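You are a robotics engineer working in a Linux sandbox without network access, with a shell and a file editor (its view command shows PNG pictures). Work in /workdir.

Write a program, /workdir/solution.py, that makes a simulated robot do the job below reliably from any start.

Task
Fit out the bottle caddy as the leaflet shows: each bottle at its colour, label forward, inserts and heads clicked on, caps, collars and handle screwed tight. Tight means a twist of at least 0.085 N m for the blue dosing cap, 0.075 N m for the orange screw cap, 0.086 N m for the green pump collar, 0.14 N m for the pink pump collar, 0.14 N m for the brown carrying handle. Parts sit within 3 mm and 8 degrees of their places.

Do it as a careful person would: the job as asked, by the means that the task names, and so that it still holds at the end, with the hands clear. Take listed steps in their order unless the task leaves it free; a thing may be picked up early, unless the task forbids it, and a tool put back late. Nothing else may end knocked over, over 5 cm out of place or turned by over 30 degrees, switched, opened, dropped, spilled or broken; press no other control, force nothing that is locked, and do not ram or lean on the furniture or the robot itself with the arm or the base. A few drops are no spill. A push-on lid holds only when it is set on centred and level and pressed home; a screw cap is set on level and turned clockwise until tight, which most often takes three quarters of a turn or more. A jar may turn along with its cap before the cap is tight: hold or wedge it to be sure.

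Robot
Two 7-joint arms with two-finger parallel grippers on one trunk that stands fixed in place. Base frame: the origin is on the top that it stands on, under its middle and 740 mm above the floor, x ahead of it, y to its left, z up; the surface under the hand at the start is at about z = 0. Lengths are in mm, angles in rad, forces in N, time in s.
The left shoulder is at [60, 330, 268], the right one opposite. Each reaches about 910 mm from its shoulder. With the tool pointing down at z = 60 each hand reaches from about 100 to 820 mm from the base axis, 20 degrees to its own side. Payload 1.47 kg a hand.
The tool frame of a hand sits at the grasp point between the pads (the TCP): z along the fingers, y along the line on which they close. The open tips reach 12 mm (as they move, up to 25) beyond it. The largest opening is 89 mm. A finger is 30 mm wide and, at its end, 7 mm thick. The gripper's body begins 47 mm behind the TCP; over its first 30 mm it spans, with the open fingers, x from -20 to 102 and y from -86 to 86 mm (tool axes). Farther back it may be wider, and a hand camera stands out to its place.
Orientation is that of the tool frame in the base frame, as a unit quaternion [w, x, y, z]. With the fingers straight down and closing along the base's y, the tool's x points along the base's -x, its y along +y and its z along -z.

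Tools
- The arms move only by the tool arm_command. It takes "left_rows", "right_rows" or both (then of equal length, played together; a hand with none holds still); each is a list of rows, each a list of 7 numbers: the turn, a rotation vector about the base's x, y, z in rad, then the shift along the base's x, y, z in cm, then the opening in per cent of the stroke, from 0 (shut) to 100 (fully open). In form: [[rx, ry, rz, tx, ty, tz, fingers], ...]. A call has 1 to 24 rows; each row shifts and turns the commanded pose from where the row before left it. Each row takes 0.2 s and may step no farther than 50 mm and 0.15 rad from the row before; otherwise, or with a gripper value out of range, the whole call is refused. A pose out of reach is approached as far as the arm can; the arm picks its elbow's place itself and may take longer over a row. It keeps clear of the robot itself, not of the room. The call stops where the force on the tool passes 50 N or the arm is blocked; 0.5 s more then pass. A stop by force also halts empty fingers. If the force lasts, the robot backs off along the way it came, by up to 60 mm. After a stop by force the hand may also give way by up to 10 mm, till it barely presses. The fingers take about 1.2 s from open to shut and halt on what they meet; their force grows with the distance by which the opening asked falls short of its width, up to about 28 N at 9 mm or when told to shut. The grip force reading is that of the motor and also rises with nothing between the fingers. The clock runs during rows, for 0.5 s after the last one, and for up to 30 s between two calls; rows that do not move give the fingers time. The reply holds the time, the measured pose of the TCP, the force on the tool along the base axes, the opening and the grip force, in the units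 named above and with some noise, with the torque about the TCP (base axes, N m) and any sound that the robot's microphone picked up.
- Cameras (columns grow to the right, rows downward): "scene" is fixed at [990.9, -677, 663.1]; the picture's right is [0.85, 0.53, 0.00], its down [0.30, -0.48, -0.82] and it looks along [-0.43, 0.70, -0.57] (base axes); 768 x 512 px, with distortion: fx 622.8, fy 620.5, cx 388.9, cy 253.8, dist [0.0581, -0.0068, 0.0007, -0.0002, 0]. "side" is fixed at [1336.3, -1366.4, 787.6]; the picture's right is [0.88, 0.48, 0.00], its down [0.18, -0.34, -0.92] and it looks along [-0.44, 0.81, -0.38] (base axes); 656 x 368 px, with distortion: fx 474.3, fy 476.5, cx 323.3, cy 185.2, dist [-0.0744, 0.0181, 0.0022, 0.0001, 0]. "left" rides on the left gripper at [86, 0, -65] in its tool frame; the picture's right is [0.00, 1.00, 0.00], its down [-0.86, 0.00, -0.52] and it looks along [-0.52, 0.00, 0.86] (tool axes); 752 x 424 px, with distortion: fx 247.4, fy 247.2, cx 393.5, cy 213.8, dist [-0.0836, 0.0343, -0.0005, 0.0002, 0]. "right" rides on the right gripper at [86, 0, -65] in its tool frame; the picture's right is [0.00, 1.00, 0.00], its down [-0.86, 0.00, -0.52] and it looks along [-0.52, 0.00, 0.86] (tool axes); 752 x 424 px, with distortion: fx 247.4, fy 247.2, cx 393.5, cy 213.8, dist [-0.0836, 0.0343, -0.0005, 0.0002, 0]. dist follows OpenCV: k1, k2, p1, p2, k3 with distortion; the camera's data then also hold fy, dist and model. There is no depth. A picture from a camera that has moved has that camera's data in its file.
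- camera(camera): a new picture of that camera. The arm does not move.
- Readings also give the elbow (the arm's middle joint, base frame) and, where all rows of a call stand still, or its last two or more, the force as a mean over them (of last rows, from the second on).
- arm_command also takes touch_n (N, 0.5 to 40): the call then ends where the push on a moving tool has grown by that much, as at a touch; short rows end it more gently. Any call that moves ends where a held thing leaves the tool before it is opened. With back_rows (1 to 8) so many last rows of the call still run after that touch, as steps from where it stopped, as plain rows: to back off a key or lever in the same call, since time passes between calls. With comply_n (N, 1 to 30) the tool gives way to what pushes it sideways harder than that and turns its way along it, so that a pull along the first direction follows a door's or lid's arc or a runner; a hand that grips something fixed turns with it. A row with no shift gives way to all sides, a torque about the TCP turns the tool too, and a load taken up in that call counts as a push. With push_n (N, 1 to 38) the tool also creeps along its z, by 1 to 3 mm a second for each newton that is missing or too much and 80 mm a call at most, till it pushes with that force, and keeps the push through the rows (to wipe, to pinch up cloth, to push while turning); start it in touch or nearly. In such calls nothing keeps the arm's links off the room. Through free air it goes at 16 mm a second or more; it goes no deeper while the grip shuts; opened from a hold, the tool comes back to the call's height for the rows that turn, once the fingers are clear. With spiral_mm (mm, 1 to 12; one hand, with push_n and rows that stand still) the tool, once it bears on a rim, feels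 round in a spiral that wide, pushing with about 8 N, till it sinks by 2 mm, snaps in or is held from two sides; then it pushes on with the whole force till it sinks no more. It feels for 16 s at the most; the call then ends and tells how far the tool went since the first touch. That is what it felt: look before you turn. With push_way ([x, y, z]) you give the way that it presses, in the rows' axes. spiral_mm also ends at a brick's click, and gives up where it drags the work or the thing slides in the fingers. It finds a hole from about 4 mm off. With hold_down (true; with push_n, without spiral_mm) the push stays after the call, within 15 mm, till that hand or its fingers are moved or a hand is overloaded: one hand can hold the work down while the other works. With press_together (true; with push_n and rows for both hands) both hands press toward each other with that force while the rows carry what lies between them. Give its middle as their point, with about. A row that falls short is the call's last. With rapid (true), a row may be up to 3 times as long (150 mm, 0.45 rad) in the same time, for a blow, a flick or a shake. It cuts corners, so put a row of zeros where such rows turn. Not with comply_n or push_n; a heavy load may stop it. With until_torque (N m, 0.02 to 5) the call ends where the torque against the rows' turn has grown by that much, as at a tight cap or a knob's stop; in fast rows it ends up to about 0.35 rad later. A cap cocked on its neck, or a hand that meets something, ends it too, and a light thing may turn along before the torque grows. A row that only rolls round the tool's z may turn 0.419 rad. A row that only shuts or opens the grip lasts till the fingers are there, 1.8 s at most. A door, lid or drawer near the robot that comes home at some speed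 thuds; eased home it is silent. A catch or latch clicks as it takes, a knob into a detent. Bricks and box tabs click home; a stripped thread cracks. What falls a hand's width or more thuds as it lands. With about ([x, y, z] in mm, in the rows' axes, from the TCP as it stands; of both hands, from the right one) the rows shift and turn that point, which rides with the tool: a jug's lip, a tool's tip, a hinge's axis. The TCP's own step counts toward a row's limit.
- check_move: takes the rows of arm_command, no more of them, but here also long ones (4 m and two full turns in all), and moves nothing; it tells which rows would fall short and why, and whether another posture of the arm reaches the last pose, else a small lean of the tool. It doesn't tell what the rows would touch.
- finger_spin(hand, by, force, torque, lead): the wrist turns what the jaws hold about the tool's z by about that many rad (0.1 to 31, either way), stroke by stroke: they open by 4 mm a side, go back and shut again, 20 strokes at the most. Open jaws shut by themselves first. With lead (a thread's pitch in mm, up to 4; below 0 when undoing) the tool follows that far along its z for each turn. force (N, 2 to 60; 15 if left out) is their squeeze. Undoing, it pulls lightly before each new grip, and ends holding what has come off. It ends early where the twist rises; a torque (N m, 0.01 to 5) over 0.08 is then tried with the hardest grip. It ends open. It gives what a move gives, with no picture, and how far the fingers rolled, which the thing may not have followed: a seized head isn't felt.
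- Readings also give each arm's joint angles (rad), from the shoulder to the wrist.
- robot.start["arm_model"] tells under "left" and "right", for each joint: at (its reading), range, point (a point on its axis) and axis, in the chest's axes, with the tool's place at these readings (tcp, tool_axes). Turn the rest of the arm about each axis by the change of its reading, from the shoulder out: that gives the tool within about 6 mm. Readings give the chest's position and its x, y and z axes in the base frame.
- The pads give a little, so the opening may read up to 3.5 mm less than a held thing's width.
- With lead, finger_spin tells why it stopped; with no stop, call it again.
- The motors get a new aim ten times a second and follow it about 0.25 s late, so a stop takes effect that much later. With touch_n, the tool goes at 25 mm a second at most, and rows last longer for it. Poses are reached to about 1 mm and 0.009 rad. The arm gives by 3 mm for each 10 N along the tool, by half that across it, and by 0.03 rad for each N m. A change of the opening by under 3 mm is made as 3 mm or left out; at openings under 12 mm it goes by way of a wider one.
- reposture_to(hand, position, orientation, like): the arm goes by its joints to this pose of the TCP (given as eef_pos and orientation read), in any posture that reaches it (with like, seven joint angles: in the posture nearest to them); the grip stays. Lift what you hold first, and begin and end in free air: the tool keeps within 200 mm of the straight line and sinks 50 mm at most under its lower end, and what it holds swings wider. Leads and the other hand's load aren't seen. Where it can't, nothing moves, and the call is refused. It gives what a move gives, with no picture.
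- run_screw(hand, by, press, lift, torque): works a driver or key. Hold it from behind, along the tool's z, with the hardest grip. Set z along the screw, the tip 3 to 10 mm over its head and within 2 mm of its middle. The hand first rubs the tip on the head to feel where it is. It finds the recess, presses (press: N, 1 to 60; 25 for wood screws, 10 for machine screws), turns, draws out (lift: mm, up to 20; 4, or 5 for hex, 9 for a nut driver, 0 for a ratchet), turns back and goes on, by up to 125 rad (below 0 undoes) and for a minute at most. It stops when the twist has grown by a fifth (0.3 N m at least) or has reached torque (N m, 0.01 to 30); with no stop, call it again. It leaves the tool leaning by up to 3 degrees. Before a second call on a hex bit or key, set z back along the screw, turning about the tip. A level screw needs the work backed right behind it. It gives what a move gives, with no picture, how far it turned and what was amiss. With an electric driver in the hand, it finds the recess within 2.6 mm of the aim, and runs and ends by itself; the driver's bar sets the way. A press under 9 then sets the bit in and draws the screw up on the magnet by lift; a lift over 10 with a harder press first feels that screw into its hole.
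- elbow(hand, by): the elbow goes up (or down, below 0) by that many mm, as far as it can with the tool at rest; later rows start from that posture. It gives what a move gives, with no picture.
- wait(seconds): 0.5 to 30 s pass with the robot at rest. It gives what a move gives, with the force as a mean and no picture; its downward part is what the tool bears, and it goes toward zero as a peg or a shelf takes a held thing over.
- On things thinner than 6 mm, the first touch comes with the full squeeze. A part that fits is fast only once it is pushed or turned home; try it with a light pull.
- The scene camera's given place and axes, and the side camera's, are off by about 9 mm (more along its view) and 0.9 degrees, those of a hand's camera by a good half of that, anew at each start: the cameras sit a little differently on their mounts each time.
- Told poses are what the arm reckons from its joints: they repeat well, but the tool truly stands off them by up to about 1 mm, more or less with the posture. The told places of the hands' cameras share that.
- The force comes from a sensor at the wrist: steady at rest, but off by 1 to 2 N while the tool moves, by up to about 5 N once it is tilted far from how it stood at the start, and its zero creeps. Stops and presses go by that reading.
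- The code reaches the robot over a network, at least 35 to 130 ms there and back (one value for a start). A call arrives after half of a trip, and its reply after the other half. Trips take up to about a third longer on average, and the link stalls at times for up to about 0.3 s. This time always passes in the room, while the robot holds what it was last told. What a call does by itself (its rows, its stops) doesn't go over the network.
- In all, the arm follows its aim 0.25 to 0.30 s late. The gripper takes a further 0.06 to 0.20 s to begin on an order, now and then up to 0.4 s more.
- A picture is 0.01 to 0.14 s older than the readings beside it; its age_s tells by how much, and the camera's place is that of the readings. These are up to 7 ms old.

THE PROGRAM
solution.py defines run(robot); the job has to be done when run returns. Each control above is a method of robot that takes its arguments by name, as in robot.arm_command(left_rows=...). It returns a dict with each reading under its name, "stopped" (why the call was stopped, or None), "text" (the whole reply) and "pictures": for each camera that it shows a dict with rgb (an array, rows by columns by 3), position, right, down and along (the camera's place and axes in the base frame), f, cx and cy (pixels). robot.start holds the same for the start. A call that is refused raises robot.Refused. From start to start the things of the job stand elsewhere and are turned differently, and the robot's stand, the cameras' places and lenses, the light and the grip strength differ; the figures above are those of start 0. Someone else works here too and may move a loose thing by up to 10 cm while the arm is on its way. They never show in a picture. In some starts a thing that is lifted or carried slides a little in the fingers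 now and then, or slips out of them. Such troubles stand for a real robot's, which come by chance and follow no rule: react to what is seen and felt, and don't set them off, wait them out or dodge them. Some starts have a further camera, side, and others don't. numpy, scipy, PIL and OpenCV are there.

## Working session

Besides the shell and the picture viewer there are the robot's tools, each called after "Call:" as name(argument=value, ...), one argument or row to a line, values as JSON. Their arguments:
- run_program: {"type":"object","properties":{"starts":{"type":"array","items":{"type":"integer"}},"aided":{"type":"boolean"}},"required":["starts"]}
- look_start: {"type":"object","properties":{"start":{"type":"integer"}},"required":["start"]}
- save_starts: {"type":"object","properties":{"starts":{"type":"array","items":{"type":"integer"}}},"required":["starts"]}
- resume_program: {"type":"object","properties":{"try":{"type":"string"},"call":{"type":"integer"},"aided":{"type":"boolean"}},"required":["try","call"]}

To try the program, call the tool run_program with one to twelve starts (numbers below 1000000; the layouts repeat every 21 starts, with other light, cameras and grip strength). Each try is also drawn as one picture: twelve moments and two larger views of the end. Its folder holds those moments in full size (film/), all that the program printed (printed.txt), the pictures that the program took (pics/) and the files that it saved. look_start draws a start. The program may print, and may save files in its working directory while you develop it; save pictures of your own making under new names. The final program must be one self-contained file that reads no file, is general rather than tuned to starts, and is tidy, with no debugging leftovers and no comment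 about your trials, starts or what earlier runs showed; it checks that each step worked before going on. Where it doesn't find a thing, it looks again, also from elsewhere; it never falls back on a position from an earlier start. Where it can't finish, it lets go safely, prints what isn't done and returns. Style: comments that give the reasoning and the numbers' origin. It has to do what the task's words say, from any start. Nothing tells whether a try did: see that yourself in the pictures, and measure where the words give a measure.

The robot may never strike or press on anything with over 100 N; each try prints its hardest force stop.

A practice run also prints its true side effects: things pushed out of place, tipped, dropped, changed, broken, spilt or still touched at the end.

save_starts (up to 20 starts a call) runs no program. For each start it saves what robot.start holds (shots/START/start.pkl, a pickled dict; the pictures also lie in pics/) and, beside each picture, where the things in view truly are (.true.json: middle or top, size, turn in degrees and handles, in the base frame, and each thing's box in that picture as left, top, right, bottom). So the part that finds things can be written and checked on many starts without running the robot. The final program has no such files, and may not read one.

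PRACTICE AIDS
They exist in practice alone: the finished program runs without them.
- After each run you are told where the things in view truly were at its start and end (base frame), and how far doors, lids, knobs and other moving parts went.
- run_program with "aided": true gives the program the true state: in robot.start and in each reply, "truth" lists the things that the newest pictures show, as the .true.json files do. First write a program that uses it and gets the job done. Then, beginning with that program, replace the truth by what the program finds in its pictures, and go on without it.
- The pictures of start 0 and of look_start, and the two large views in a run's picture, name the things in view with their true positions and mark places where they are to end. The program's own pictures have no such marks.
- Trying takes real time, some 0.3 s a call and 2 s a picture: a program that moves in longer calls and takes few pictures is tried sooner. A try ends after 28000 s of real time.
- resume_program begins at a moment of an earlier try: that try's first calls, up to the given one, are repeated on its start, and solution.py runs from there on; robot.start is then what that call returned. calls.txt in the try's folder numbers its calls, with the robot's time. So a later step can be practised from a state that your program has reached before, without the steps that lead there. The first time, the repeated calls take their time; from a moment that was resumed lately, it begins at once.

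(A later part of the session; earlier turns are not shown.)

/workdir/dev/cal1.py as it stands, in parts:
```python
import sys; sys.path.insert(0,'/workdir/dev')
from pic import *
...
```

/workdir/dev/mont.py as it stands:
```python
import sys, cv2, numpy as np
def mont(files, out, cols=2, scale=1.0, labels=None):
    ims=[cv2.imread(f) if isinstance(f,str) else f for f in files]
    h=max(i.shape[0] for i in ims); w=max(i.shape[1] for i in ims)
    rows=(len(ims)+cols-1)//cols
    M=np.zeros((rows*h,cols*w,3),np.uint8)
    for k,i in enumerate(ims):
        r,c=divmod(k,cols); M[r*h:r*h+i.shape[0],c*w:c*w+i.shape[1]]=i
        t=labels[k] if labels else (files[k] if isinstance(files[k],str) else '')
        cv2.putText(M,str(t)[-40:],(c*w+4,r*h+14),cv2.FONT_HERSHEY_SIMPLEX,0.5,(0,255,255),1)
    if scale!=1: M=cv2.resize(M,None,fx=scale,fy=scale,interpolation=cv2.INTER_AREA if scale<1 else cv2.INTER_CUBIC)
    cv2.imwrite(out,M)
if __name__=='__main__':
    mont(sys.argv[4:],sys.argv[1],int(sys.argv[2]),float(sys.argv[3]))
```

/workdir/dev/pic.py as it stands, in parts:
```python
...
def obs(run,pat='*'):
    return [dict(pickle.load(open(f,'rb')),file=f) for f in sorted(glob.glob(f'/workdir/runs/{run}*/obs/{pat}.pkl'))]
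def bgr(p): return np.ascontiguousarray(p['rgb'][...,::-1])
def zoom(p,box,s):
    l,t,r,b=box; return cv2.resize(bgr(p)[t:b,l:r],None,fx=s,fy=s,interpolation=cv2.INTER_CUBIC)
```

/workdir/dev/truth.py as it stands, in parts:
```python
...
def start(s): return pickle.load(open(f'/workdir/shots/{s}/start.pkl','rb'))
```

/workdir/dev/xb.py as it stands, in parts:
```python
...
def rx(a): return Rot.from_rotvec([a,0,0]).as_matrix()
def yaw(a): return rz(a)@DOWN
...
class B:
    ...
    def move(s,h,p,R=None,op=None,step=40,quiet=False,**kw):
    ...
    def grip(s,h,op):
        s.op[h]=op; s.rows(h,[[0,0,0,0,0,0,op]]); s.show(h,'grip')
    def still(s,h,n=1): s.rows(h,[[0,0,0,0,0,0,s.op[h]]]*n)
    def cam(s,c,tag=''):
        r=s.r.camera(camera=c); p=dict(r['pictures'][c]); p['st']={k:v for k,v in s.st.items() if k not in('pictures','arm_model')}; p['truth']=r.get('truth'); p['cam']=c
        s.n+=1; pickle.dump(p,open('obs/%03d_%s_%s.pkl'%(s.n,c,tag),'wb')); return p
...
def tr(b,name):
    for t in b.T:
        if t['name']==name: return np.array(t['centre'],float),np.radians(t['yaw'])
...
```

Call:
run_program(
  starts=[11],
  aided=true,
)

```text
start 11: the program ran to its end; ended at 617 s after 474 calls; force stops 0; side effects: none; picture: runs/005_start11/film.png
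truly, at the start (base frame, mm): wooden bottle caddy middle [425.0, -70.0, 33.0], turned 90.0 degrees; blue bottle middle [385.0, -378.0, 58.0], turned -159.0 degrees; green bottle middle [509.0, -243.0, 58.0], turned 160.0 degrees; orange bottle middle [474.0, -391.0, 58.0], turned 78.0 degrees; pink bottle middle [424.0, -264.0, 58.0], turned -86.0 degrees; thin spray pump middle [400.0, 145.0, 71.0], turned 90.0 degrees; thick foam pump middle [449.0, 314.0, 20.0], turned -17.0 degrees; pale blue pour spout middle [629.0, -404.0, 19.0], turned 179.0 degrees; blue dosing cap middle [561.0, -395.0, 24.0], turned 71.0 degrees; pale orange dropper plug middle [505.0, -15.0, 17.0], turned 84.0 degrees; orange screw cap middle [542.0, -149.0, 22.0], turned 7.0 degrees; green pump collar middle [589.0, 76.0, 17.0], turned -34.0 degrees; green spray head middle [613.0, 241.0, 17.0], turned 150.0 degrees; pink pump collar middle [468.0, 174.0, 17.0], turned 9.0 degrees; pink foam head middle [523.0, 272.0, 17.0], turned 62.0 degrees; brown carrying handle middle [575.0, 25.0, 84.0], turned 90.0 degrees
truly, at the end (base frame, mm): wooden bottle caddy middle [425.0, -70.0, 33.0], turned 90.0 degrees; blue bottle middle [384.0, -378.0, 58.0], turned -159.0 degrees; green bottle middle [510.0, -242.0, 58.0], turned 160.0 degrees; orange bottle middle [474.0, -390.0, 58.0], turned 78.0 degrees; pink bottle middle [424.0, -263.0, 58.0], turned -85.0 degrees; thin spray pump middle [399.0, 145.0, 71.0], turned 89.0 degrees; thick foam pump middle [449.0, 314.0, 20.0], turned -17.0 degrees; pale blue pour spout middle [627.0, -404.0, 19.0], turned 179.0 degrees; blue dosing cap middle [561.0, -394.0, 24.0], turned 71.0 degrees; pale orange dropper plug middle [506.0, -15.0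, 17.0], turned 83.0 degrees; orange screw cap middle [542.0, -148.0, 22.0], turned 7.0 degrees; green pump collar middle [589.0, 76.0, 17.0], turned -34.0 degrees; green spray head middle [613.0, 241.0, 17.0], turned 150.0 degrees; pink pump collar middle [468.0, 174.0, 17.0], turned 9.0 degrees; pink foam head middle [522.0, 271.0, 17.0], turned 63.0 degrees; brown carrying handle middle [575.0, 24.0, 84.0], turned 89.0 degrees
] F [-0.1, 0.3, 0.4] T [-0.04, 0.0, 0.0] op 16.1 ff 27.9 []
move err [ 0.2 -0.4 -0.1] [ 1. -9. -3.] right t 508.2 p [450.2, -40.4, 184.9] F [0.5, 0.2, -0.1] T [0.0, 0.0, 0.05] op 88.8 ff 0.1 []
move err [-0.1  0.4 -0.1] [ 3. -1. -4.] left t 522.6 p [612.9, 241.4, 38.9] F [0.3, 0.1, 0.3] T [-0.03, 0.03, 0.0] op 16.1 ff 27.9 []
grip left t 523.8 p [612.6, 241.1, 38.8] F [0.3, 0.3, 0.5] T [-0.05, 0.06, 0.02] op 37.9 ff 0.0 []
move err [ 0.2 -0.3  1. ] [ 1. -4. -0.] left t 533.2 p [523.2, 271.7, 39.5] F [-0.3, 0.2, 0.7] T [-0.03, -0.03, 0.0] op 48.0 ff 0.0 []
grip left t 534.6 p [522.9, 271.8, 39.2] F [-0.2, 0.3, 1.0] T [-0.1, 0.0, 0.0] op 25.9 ff 28.2 []
move err [-0.1  0.2  0.3] [1. 1. 8.] right t 542.8 p [449.9, -39.8, 185.3] F [0.3, 0.4, 0.0] T [-0.01, 0.01, 0.02] op 88.8 ff 0.1 []
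move err [-0.5 -0.1  0.3] [-1. -4.  4.] left t 555.5 p [522.5, 271.9, 39.3] F [-0.2, 0.8, 1.5] T [-0.06, 0.02, 0.0] op 25.9 ff 27.9 []
grip left t 556.7 p [522.4, 271.9, 39.2] F [0.2, 0.5, 0.3] T [-0.09, 0.04, -0.01] op 47.5 ff 0.0 []
move err [ 0.2  0.8 -0.2] [-2. -2.  0.] left t 563.3 p [400.2, 145.8, 140.3] F [0.3, 0.2, 0.4] T [-0.04, 0.04, 0.01] op 43.7 ff 0.2 []
grip left t 564.9 p [400.2, 145.3, 141.2] F [0.9, -0.1, 2.9] T [-0.01, 0.0, 0.0] op 6.0 ff 27.2 []
move err [ 0.3  0.  -0.4] [-5. -2.  0.] right t 571.8 p [450.3, -75.0, 164.6] F [0.4, 0.2, 0.1] T [-0.02, 0.02, 0.04] op 88.8 ff 0.1 []
move err [-0.4  0.1  0.3] [ 2. -2.  6.] left t 582.5 p [399.6, 145.1, 141.3] F [0.2, 0.4, 1.0] T [-0.11, 0.02, 0.01] op 6.0 ff 26.8 []
grip left t 583.9 p [399.5, 145.2, 141.2] F [0.0, 0.5, 0.5] T [-0.09, 0.02, 0.0] op 43.9 ff 0.1 []
move err [-0.7  0.2  0. ] [ 4.  2. -4.] left t 590.1 p [574.3, 25.2, 159.5] F [0.2, 0.5, 0.6] T [-0.08, 0.04, 0.0] op 55.9 ff 0.2 []
grip left t 591.6 p [574.3, 25.3, 159.9] F [0.4, 0.2, 1.2] T [-0.04, 0.07, 0.0] op 34.1 ff 28.0 []
move err [ 0.1  0.  -0.8] [1. 1. 4.] right t 598.4 p [450.1, -75.0, 164.2] F [0.1, 0.2, 0.3] T [-0.03, 0.0, -0.01] op 88.8 ff 0.1 []
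move err [-0.1 -0.7  0.7] [ 2. -2.  0.] left t 609.3 p [574.9, 24.3, 160.7] F [0.3, -0.2, -0.1] T [0.0, 0.04, 0.0] op 34.1 ff 27.7 []
grip left t 611.0 p [574.6, 24.5, 159.7] F [0.0, 0.5, 0.6] T [-0.09, 0.0, 0.0] op 56.4 ff 0.1 []
move err [ 1.4 -0.4  0.5] [-2.  0.  0.] left t 614.6 p [451.4, 299.6, 300.5] F [0.2, 0.2, 0.2] T [-0.05, 0.04, 0.0] op 88.8 ff 0.2 []
move err [ 1.5 -0.1  0.7] [ 0. -3. -0.] right t 617.0 p [451.5, -300.1, 300.7] F [-0.6, 0.1, -0.7] T [0.01, -0.1, 0.01] op 88.8 ff 0.1 []
```

```bash
cd /workdir; grep -E "^grip" runs/005_start11/printed.txt | grep -v "ff 0\.[012]" | cut -c1-130; grep -E "reach|stop|clear" runs/005_start11/printed.txt | cut -c1-300 | head; python3 dev/cal1.py 005 2>/dev/null | grep med; ls runs/005_start11/obs | tail -n +50 | tr '\n' ' '; python3 -c "
import sys; sys.path.insert(0,'dev')
from pic import *
from mont import mont
o=obs('005','*gripper')
mont([cv2.rotate(bgr(o[i]),cv2.ROTATE_180) if 0 else bgr(o[i]) for i in (0,1,4,7,10,11,12,14)],'view/a.png',2,1,list(range(8)))
"
```

```text
grip right t 180.7 p [629.2, -403.7, 35.4] F [-0.2, -0.2, -0.3] T [0.05, -0.04, 0.0] op 29.3 ff 27.7 []
grip right t 214.8 p [504.8, -15.4, 34.5] F [-0.3, -0.1, -0.2] T [0.04, -0.03, 0.0] op 24.5 ff 27.8 []
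grip right t 244.3 p [541.5, -148.9, 48.3] F [-0.2, 0.0, -0.2] T [0.0, -0.01, 0.0] op 31.7 ff 28.4 []
grip right t 274.8 p [560.9, -394.6, 50.7] F [-0.5, 0.0, -0.2] T [0.03, -0.05, 0.0] op 36.7 ff 28.2 []
grip right t 306.4 p [508.7, -243.2, 91.7] F [-0.3, -0.1, 0.0] T [0.03, -0.04, 0.0] op 43.9 ff 27.2 []
grip right t 337.0 p [385.0, -378.2, 91.1] F [-0.3, 0.0, 0.0] T [0.02, -0.03, 0.01] op 43.9 ff 27.0 []
grip right t 369.7 p [473.4, -390.9, 90.5] F [-0.2, -0.3, -0.1] T [0.05, -0.01, 0.0] op 43.9 ff 27.6 []
grip right t 398.8 p [424.8, -264.3, 91.9] F [-0.5, -0.5, -0.1] T [0.07, -0.06, 0.0] op 43.9 ff 27.3 []
grip left t 440.6 p [589.3, 75.6, 39.6] F [-0.1, -0.1, 0.2] T [0.0, 0.01, -0.01] op 28.8 ff 28.2 []
grip left t 470.8 p [468.4, 173.8, 39.1] F [-0.1, 0.1, 0.8] T [-0.04, 0.0, 0.0] op 40.8 ff 27.5 []
grip left t 501.0 p [612.5, 241.1, 38.2] F [-0.1, 0.3, 0.4] T [-0.04, 0.0, 0.0] op 16.1 ff 27.9 []
grip left t 534.6 p [522.9, 271.8, 39.2] F [-0.2, 0.3, 1.0] T [-0.1, 0.0, 0.0] op 25.9 ff 28.2 []
grip left t 564.9 p [400.2, 145.3, 141.2] F [0.9, -0.1, 2.9] T [-0.01, 0.0, 0.0] op 6.0 ff 27.2 []
grip left t 591.6 p [574.3, 25.3, 159.9] F [0.4, 0.2, 1.2] T [-0.04, 0.07, 0.0] op 34.1 ff 28.0 []
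10705 med 0.183 [ 0.507 -0.208 -1.534] [-0.194  0.169 -0.332] sd [0.051 0.054 0.052 0.025 0.032 0.02 ]
1728 med 0.203 [ -4.819  -7.26  -14.591] [-0.216  1.837 -3.178] sd [3.097 4.18  9.833 0.052 3.227 5.297]
3045 med 0.186 [ 0.706 -2.849  2.539] [-0.225  0.14  -0.348] sd [0.092 2.46  4.009 0.046 0.064 0.069]
5244 med 0.158 [ 0.579  0.377 -1.107] [-0.222  0.164 -0.317] sd [0.103 0.134 0.088 0.064 0.053 0.031]
854 med 0.173 [0.955 1.246 0.186] [-0.16   0.094 -0.314] sd [0.185 0.29  0.31  0.085 0.114 0.059]
1042 med 0.195 [ 0.488 -0.54  -2.847] [-0.212  0.187 -0.408] sd [0.153 0.154 0.283 0.067 0.1   0.09 ]
10007 med 0.204 [ 3.273  6.761 -3.934] [0.151 0.161 0.407] sd [0.055 0.057 0.055 0.029 0.035 0.022]
1525 med 0.206 [ 2.743 11.4   -6.271] [0.106 0.363 0.004] sd [2.149 6.164 9.619 0.061 2.796 4.633]
2849 med 0.218 [ 3.232 -3.554 12.548] [0.122 0.201 0.3  ] sd [0.105 3.245 5.361 0.052 0.068 0.058]
4853 med 0.186 [ 2.858  7.75  -3.63 ] [0.153 0.2   0.378] sd [0.114 0.143 0.088 0.07  0.059 0.033]
905 med 0.167 [ 3.094  6.85  -3.436] [0.085 0.176 0.458] sd [0.191 0.257 0.293 0.088 0.116 0.056]
896 med 0.205 [ 3.327  6.745 -3.844] [0.15  0.128 0.448] sd [0.152 0.15  0.294 0.077 0.112 0.12 ]
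050_right_pre.pkl 051_right_held.pkl 052_right_heldup.pkl 053_left_pale_blue_pour_spout.pkl 054_left_pale_blue_pour_spout.pkl 055_right_pre.pkl 056_right_held.pkl 057_right_heldup.pkl 058_left_pale_orange_dropper_plug.pkl 059_left_pale_orange_dropper_plug.pkl 060_right_pre.pkl 061_right_held.pkl 062_right_heldup.pkl 063_left_orange_screw_cap.pkl 064_left_orange_screw_cap.pkl 065_right_pre.pkl 066_right_held.pkl 067_right_heldup.pkl 068_left_blue_dosing_cap.pkl 069_left_blue_dosing_cap.pkl 070_right_pre.pkl 071_right_held.pkl 072_right_heldup.pkl 073_left_green_bottle.pkl 074_left_green_bottle.pkl 075_right_pre.pkl 076_right_held.pkl 077_right_heldup.pkl 078_left_blue_bottle.pkl 079_left_blue_bottle.pkl 080_right_pre.pkl 081_right_held.pkl 082_right_heldup.pkl 083_left_orange_bottle.pkl 084_left_orange_bottle.pkl 085_right_pre.pkl 086_right_held.pkl 087_right_heldup.pkl 088_left_pink_bottle.pkl 089_left_pink_bottle.pkl 090_left_pre.pkl 091_left_held.pkl 092_left_heldup.pkl 093_right_green_pump_collar.pkl 094_right_green_pump_collar.pkl 095_left_pre.pkl 096_left_held.pkl 097_left_heldup.pkl 098_right_pink_pump_collar.pkl 099_right_pink_pump_collar.pkl 100_left_pre.pkl 101_left_held.pkl 102_left_heldup.pkl 103_right_green_spray_head.pkl 104_right_green_spray_head.pkl 105_left_pre.pkl 106_left_held.pkl 107_left_heldup.pkl 108_right_pink_foam_head.pkl 109_right_pink_foam_head.pkl 110_left_pre.pkl 111_left_held.pkl 112_left_heldup.pkl 113_right_thin_spray_pump.pkl 114_right_thin_spray_pump.pkl 115_left_pre.pkl 116_left_held.pkl 117_left_heldup.pkl 118_right_brown_carrying_handle.pkl 119_right_brown_carrying_handle.pkl 
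```

View /workdir/view/a.png

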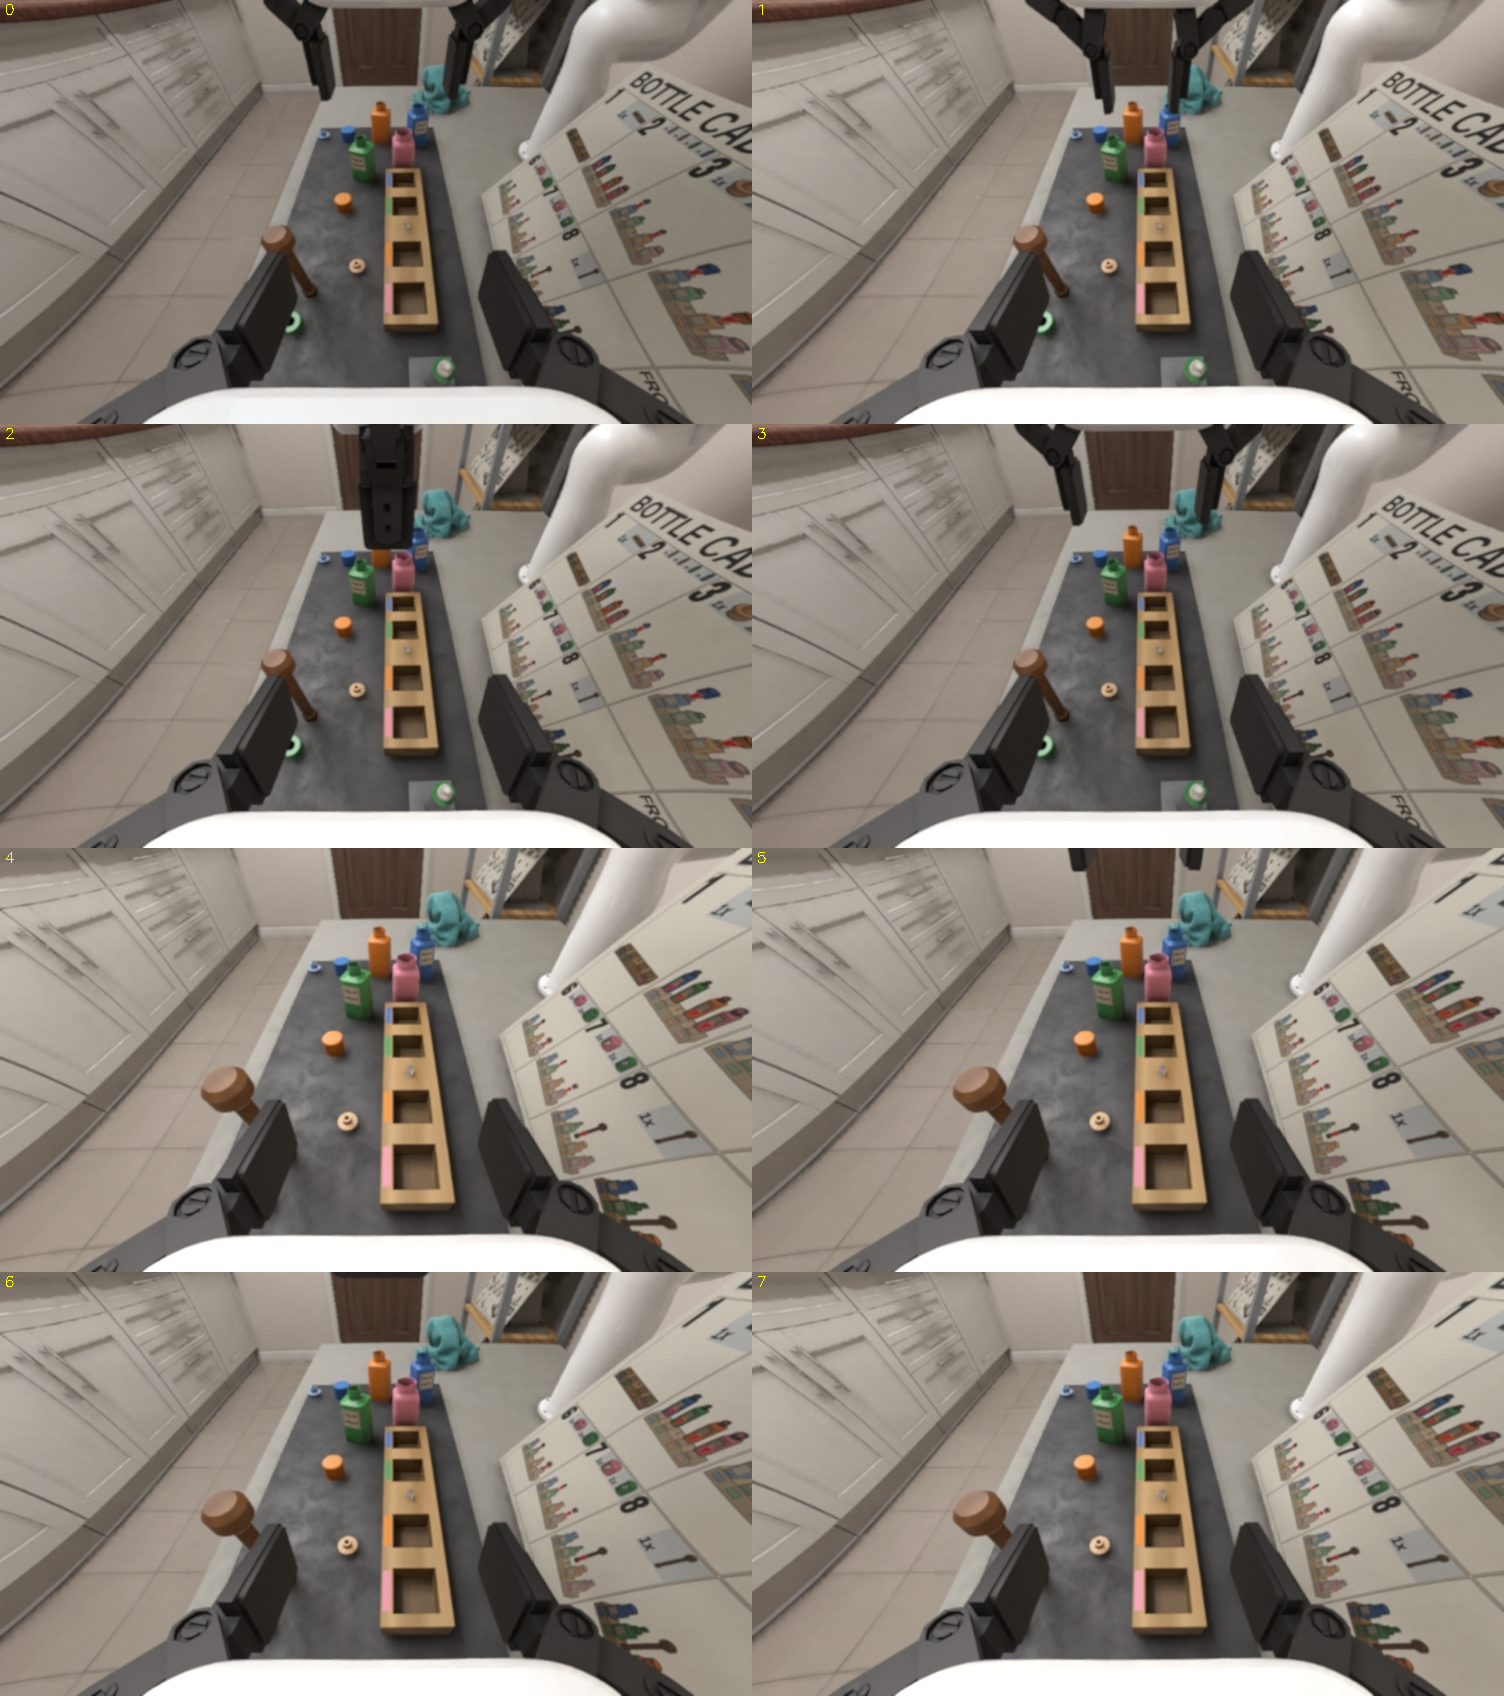

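```bash
cd /workdir; python3 -c "
import sys; sys.path.insert(0,'dev')
from pic import *
from mont import mont
o=obs('005','*heldup')
mont([zoom(p,(300,170,490,400),1.6) for p in o],'view/a.png',5,1,list(range(20)))
"
cat > solution.py <<'EOF'
import sys; sys.path.insert(0,'/workdir/dev')
from xb import *
pi=np.pi
def run(robot):
    b=B(robot); b.T=robot.start['truth']
    for h,o,sg in (('right','left',1),('left','right',-1)):
        b.move(h,[450,-sg*300,300],yaw(-sg*pi/2))
        b.move(o,[450,sg*300,300],yaw(sg*pi/2))
        V=rx(-sg*1.6)@yaw(sg*pi/2)
        b.move(o,[450,sg*200,270],V)
        P=np.array([450,-sg*20,280.])
        Y=yaw(-sg*1.5*pi)
        if h=='right':
            b.move(o,[450,sg*160,340],V)
            for a,op in ((pi/2,100),(pi,100),(1.5*pi,100),(1.5*pi,30)):
                b.move(h,P,yaw(-sg*a),op,quiet=True); b.still(h,4); b.cam(o,'gripper')
            b.move(o,[450,sg*130,230],V)
            for a,op in ((1.5*pi,100),(1.5*pi,50),(1.5*pi,0),(1.25*pi,100),(pi,100),(pi*.75,100),(pi/2,100)):
                b.move(h,P,yaw(-sg*a),op,quiet=True); b.still(h,4); b.cam(o,'gripper')
            items=[('pale blue pour spout',12),('pale orange dropper plug',12)]
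        else:
            items=[('green spray head',18),('pink foam head',18),('thin spray pump',118),('brown carrying handle',145),('thick foam pump',11)]
        for name,zt in items:
            c,y=tr(b,name)
            if 'head' in name:
                step=pi
                a=y+pi/2; a+=np.round((-sg*pi-a)/step)*step
            elif 'thick' in name: a=1.5*pi-0.25; c=np.array([445,296,20.])
            else: a=-sg*pi
            size=[t['size'][0] for t in b.T if t['name']==name][0]
            z=zt+24.5
            b.move(o,[450,sg*330,300],V,quiet=True)
            b.move(h,[c[0],c[1],260],yaw(a),(size+22)/.887,quiet=True)
            b.move(h,[c[0],c[1],z+40],yaw(a),quiet=True); b.cam(h,'pre')
            b.move(h,[c[0],c[1],z],yaw(a),step=20)
            b.grip(h,0); b.cam(h,'held')
            b.move(h,[c[0],c[1],300],yaw(a),quiet=True)
            b.move(h,P+[0,0,20],Y,quiet=True); b.cam(h,'heldup')
            long='thin' in name or 'handle' in name
            if 'thick' in name:
                for aa in (pi,pi*.75):
                    b.move(h,P+[0,0,20],yaw(aa),quiet=True)
                    b.move(o,[450,sg*20,170],V); b.still(o); b.cam(o,name.replace(' ','_'))
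            else:
                for dy,zz in ((10,190),(5,150) if long else (-10,170)):
                    b.move(o,[450,sg*dy,zz],V); b.still(o); b.cam(o,name.replace(' ','_'))
            b.move(o,[450,sg*330,300],V,quiet=True)
            b.move(h,P,yaw(-sg*pi),quiet=True)
            b.move(h,[c[0],c[1],300],yaw(a),quiet=True)
            b.move(h,[c[0],c[1],z+0.5],yaw(a))
            b.grip(h,(size+22)/.887)
            b.move(h,[c[0],c[1],260],yaw(a),quiet=True)
        b.move(h,[450,-sg*300,300],yaw(-sg*pi),100)
        b.move(o,[450,sg*300,300],yaw(sg*pi/2))
EOF
```

```text
(no output)
```

View /workdir/view/a.png

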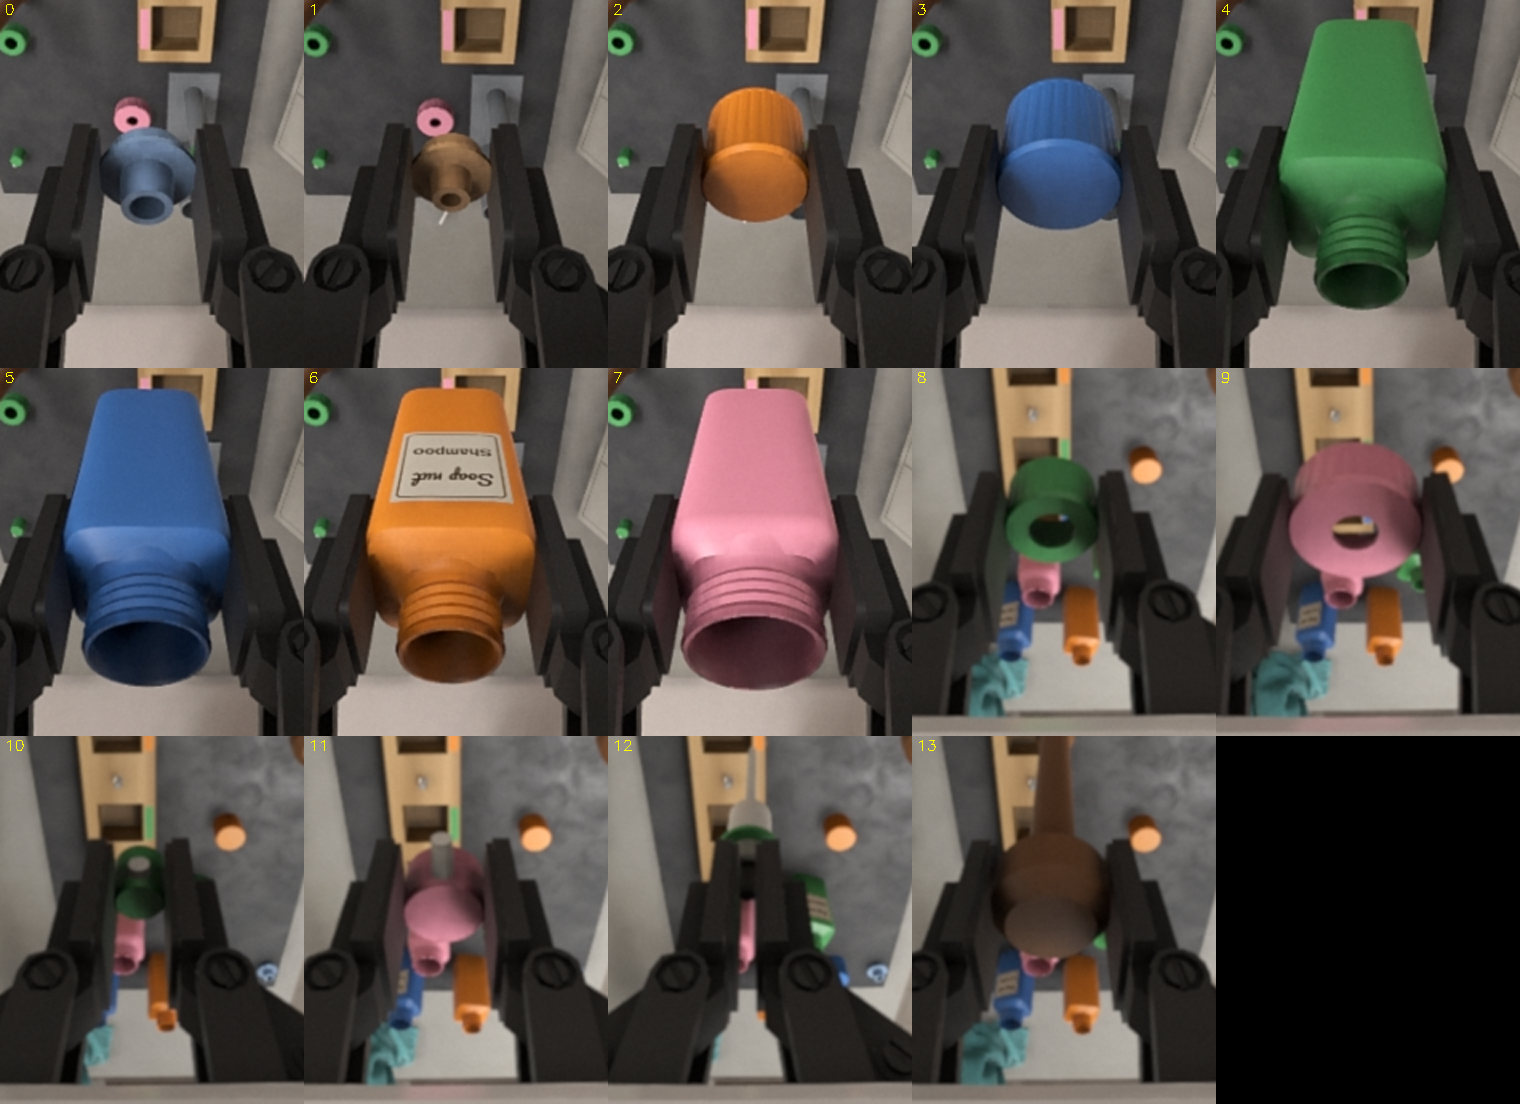

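Call:
run_program(
  starts=[11],
  aided=true,
)

```text
start 11: the program ran to its end; ended at 294 s after 201 calls; force stops 0; side effects: none; picture: runs/006_start11/film.png
truly, at the start (base frame, mm): wooden bottle caddy middle [425.0, -70.0, 33.0], turned 90.0 degrees; blue bottle middle [385.0, -378.0, 58.0], turned -159.0 degrees; green bottle middle [509.0, -243.0, 58.0], turned 160.0 degrees; orange bottle middle [474.0, -391.0, 58.0], turned 78.0 degrees; pink bottle middle [424.0, -264.0, 58.0], turned -86.0 degrees; thin spray pump middle [400.0, 145.0, 71.0], turned 90.0 degrees; thick foam pump middle [449.0, 314.0, 20.0], turned -17.0 degrees; pale blue pour spout middle [629.0, -404.0, 19.0], turned 179.0 degrees; blue dosing cap middle [561.0, -395.0, 24.0], turned 71.0 degrees; pale orange dropper plug middle [505.0, -15.0, 17.0], turned 84.0 degrees; orange screw cap middle [542.0, -149.0, 22.0], turned 7.0 degrees; green pump collar middle [589.0, 76.0, 17.0], turned -34.0 degrees; green spray head middle [613.0, 241.0, 17.0], turned 150.0 degrees; pink pump collar middle [468.0, 174.0, 17.0], turned 9.0 degrees; pink foam head middle [523.0, 272.0, 17.0], turned 62.0 degrees; brown carrying handle middle [575.0, 25.0, 84.0], turned 90.0 degrees
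truly, at the end (base frame, mm): wooden bottle caddy middle [425.0, -70.0, 33.0], turned 90.0 degrees; blue bottle middle [385.0, -378.0, 58.0], turned -159.0 degrees; green bottle middle [509.0, -243.0, 58.0], turned 160.0 degrees; orange bottle middle [474.0, -391.0, 58.0], turned 78.0 degrees; pink bottle middle [424.0, -264.0, 58.0], turned -86.0 degrees; thin spray pump middle [400.0, 145.0, 71.0], turned 88.0 degrees; thick foam pump middle [449.0, 314.0, 20.0], turned -14.0 degrees; pale blue pour spout middle [629.0, -404.0, 19.0], turned 179.0 degrees; blue dosing cap middle [561.0, -395.0, 24.0], turned 71.0 degrees; pale orange dropper plug middle [505.0, -15.0, 17.0], turned 84.0 degrees; orange screw cap middle [542.0, -149.0, 22.0], turned 7.0 degrees; green pump collar middle [589.0, 76.0, 17.0], turned -34.0 degrees; green spray head middle [613.0, 240.0, 17.0], turned 150.0 degrees; pink pump collar middle [468.0, 174.0, 17.0], turned 9.0 degrees; pink foam head middle [522.0, 271.0, 17.0], turned 63.0 degrees; brown carrying handle middle [575.0, 25.0, 84.0], turned 90.0 degrees
[-2.  0.  4.] left t 200.5 p [400.1, 145.3, 141.6] F [-0.4, 0.0, 0.1] T [-0.01, -0.05, 0.0] op 44.4 ff 0.1 []
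grip left t 202.9 p [400.2, 145.2, 142.0] F [-0.4, 0.2, -0.2] T [-0.04, -0.05, 0.01] op 6.0 ff 26.7 []
move err [ 0.3  0.9 -0.6] [1. 4. 6.] right t 209.9 p [450.3, -9.1, 189.4] F [0.3, 0.5, 0.1] T [-0.02, 0.0, 0.03] op 88.3 ff 0.0 []
move err [-0.1  0.5  0.3] [5. 4. 6.] right t 211.7 p [449.9, -4.5, 150.3] F [0.2, 0.4, -0.2] T [0.03, 0.0, 0.02] op 88.3 ff 0.1 ['the right wrist leant on something, up to 6 N']
move err [ 0.   0.3 -0.2] [-2.  4.  4.] left t 221.0 p [400.0, 145.3, 142.8] F [-0.2, 0.3, 0.4] T [-0.05, -0.02, 0.0] op 6.0 ff 26.9 []
grip left t 222.4 p [400.0, 145.3, 142.8] F [-0.2, 0.1, 0.2] T [-0.03, -0.03, 0.0] op 43.9 ff 0.1 []
move err [ 0.2 -0.7 -0.4] [ 6. -4.  2.] left t 228.5 p [575.2, 24.3, 169.1] F [-0.2, 0.3, 0.3] T [-0.06, -0.01, 0.01] op 55.9 ff 0.0 []
grip left t 229.9 p [575.0, 24.1, 169.0] F [-0.4, 0.2, 0.4] T [-0.05, -0.03, 0.01] op 34.1 ff 27.5 []
move err [-0.1 -0.1  1.3] [-0. -3. -3.] right t 237.9 p [449.9, -10.1, 191.3] F [0.0, 0.6, 0.1] T [-0.02, 0.01, -0.03] op 88.3 ff 0.2 []
move err [0.3 0.4 0. ] [-3.  2.  0.] right t 240.6 p [450.3, -4.6, 150.0] F [0.2, 0.6, 0.1] T [-0.02, 0.0, 0.0] op 88.3 ff 0.0 []
move err [-0.1  0.1  0.2] [4. 6. 4.] left t 249.7 p [574.9, 25.1, 170.2] F [-0.5, 0.5, 0.2] T [-0.02, 0.06, -0.01] op 34.1 ff 28.2 []
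grip left t 251.1 p [574.9, 24.9, 171.0] F [-0.2, 0.1, 0.1] T [-0.03, -0.01, 0.0] op 55.7 ff 0.0 []
move err [ 0.3 -0.5  0.3] [ 1. -2.  2.] left t 258.7 p [445.3, 295.5, 35.8] F [-0.2, 0.1, -0.1] T [-0.04, 0.0, 0.0] op 55.7 ff 0.1 []
grip left t 260.3 p [445.7, 295.5, 36.3] F [0.6, -0.1, 0.6] T [-0.07, -0.01, 0.0] op 21.1 ff 27.3 []
move err [-0.2  0.1 -0.9] [ 1. -4.  2.] right t 271.5 p [449.8, -19.9, 169.1] F [0.5, 0.3, 0.0] T [0.01, 0.0, 0.05] op 88.3 ff 0.0 []
move err [0.6 0.4 0.5] [ 1. -4. -2.] right t 275.0 p [450.6, -19.6, 170.5] F [0.3, 0.5, 0.1] T [-0.02, 0.0, 0.03] op 88.3 ff 0.0 []
move err [ 0.2 -0.9  0. ] [-6.  1.  6.] left t 284.7 p [445.2, 295.1, 36.0] F [0.0, 0.7, 1.0] T [-0.04, -0.01, 0.0] op 21.1 ff 28.0 []
grip left t 286.1 p [445.2, 295.1, 35.9] F [-0.1, 0.5, 0.5] T [-0.09, 0.0, 0.0] op 55.9 ff 0.2 []
move err [ 0.9  0.  -0.1] [-0. -2. -4.] left t 290.7 p [450.9, 300.0, 299.9] F [-0.1, 0.1, 0.3] T [-0.04, 0.0, 0.0] op 88.8 ff 0.1 []
move err [0.9 1.  0.4] [ 0. -3. -8.] right t 293.7 p [450.9, -299.0, 300.4] F [0.2, -0.1, -0.4] T [0.04, 0.02, 0.0] op 88.3 ff 0.0 []
```

```bash
cd /workdir; ls runs/006_start11/obs | tr '\n' ' '; python3 -c "
import sys; sys.path.insert(0,'dev')
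from pic import *
from mont import mont
o=obs('006','*gripper')
mont([zoom(p,(200,0,590,260),1.3) for p in o[:9]],'view/a.png',3,1,list(range(20)))
o=[p for p in obs('006') if len(p['file'].split('/')[-1].split('_'))>3]
mont([zoom(p,(290,0,500,300),1.5) for p in o],'view/b.png',5,1,[p['file'].split('/')[-1] for p in o])
"
```

```text
001_left_gripper.pkl 002_left_gripper.pkl 003_left_gripper.pkl 004_left_gripper.pkl 005_left_gripper.pkl 006_left_gripper.pkl 007_left_gripper.pkl 008_left_gripper.pkl 009_left_gripper.pkl 010_left_gripper.pkl 011_left_gripper.pkl 012_right_pre.pkl 013_right_held.pkl 014_right_heldup.pkl 015_left_pale_blue_pour_spout.pkl 016_left_pale_blue_pour_spout.pkl 017_right_pre.pkl 018_right_held.pkl 019_right_heldup.pkl 020_left_pale_orange_dropper_plug.pkl 021_left_pale_orange_dropper_plug.pkl 022_left_pre.pkl 023_left_held.pkl 024_left_heldup.pkl 025_right_green_spray_head.pkl 026_right_green_spray_head.pkl 027_left_pre.pkl 028_left_held.pkl 029_left_heldup.pkl 030_right_pink_foam_head.pkl 031_right_pink_foam_head.pkl 032_left_pre.pkl 033_left_held.pkl 034_left_heldup.pkl 035_right_thin_spray_pump.pkl 036_right_thin_spray_pump.pkl 037_left_pre.pkl 038_left_held.pkl 039_left_heldup.pkl 040_right_brown_carrying_handle.pkl 041_right_brown_carrying_handle.pkl 042_left_pre.pkl 043_left_held.pkl 044_left_heldup.pkl 045_right_thick_foam_pump.pkl 046_right_thick_foam_pump.pkl 
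```

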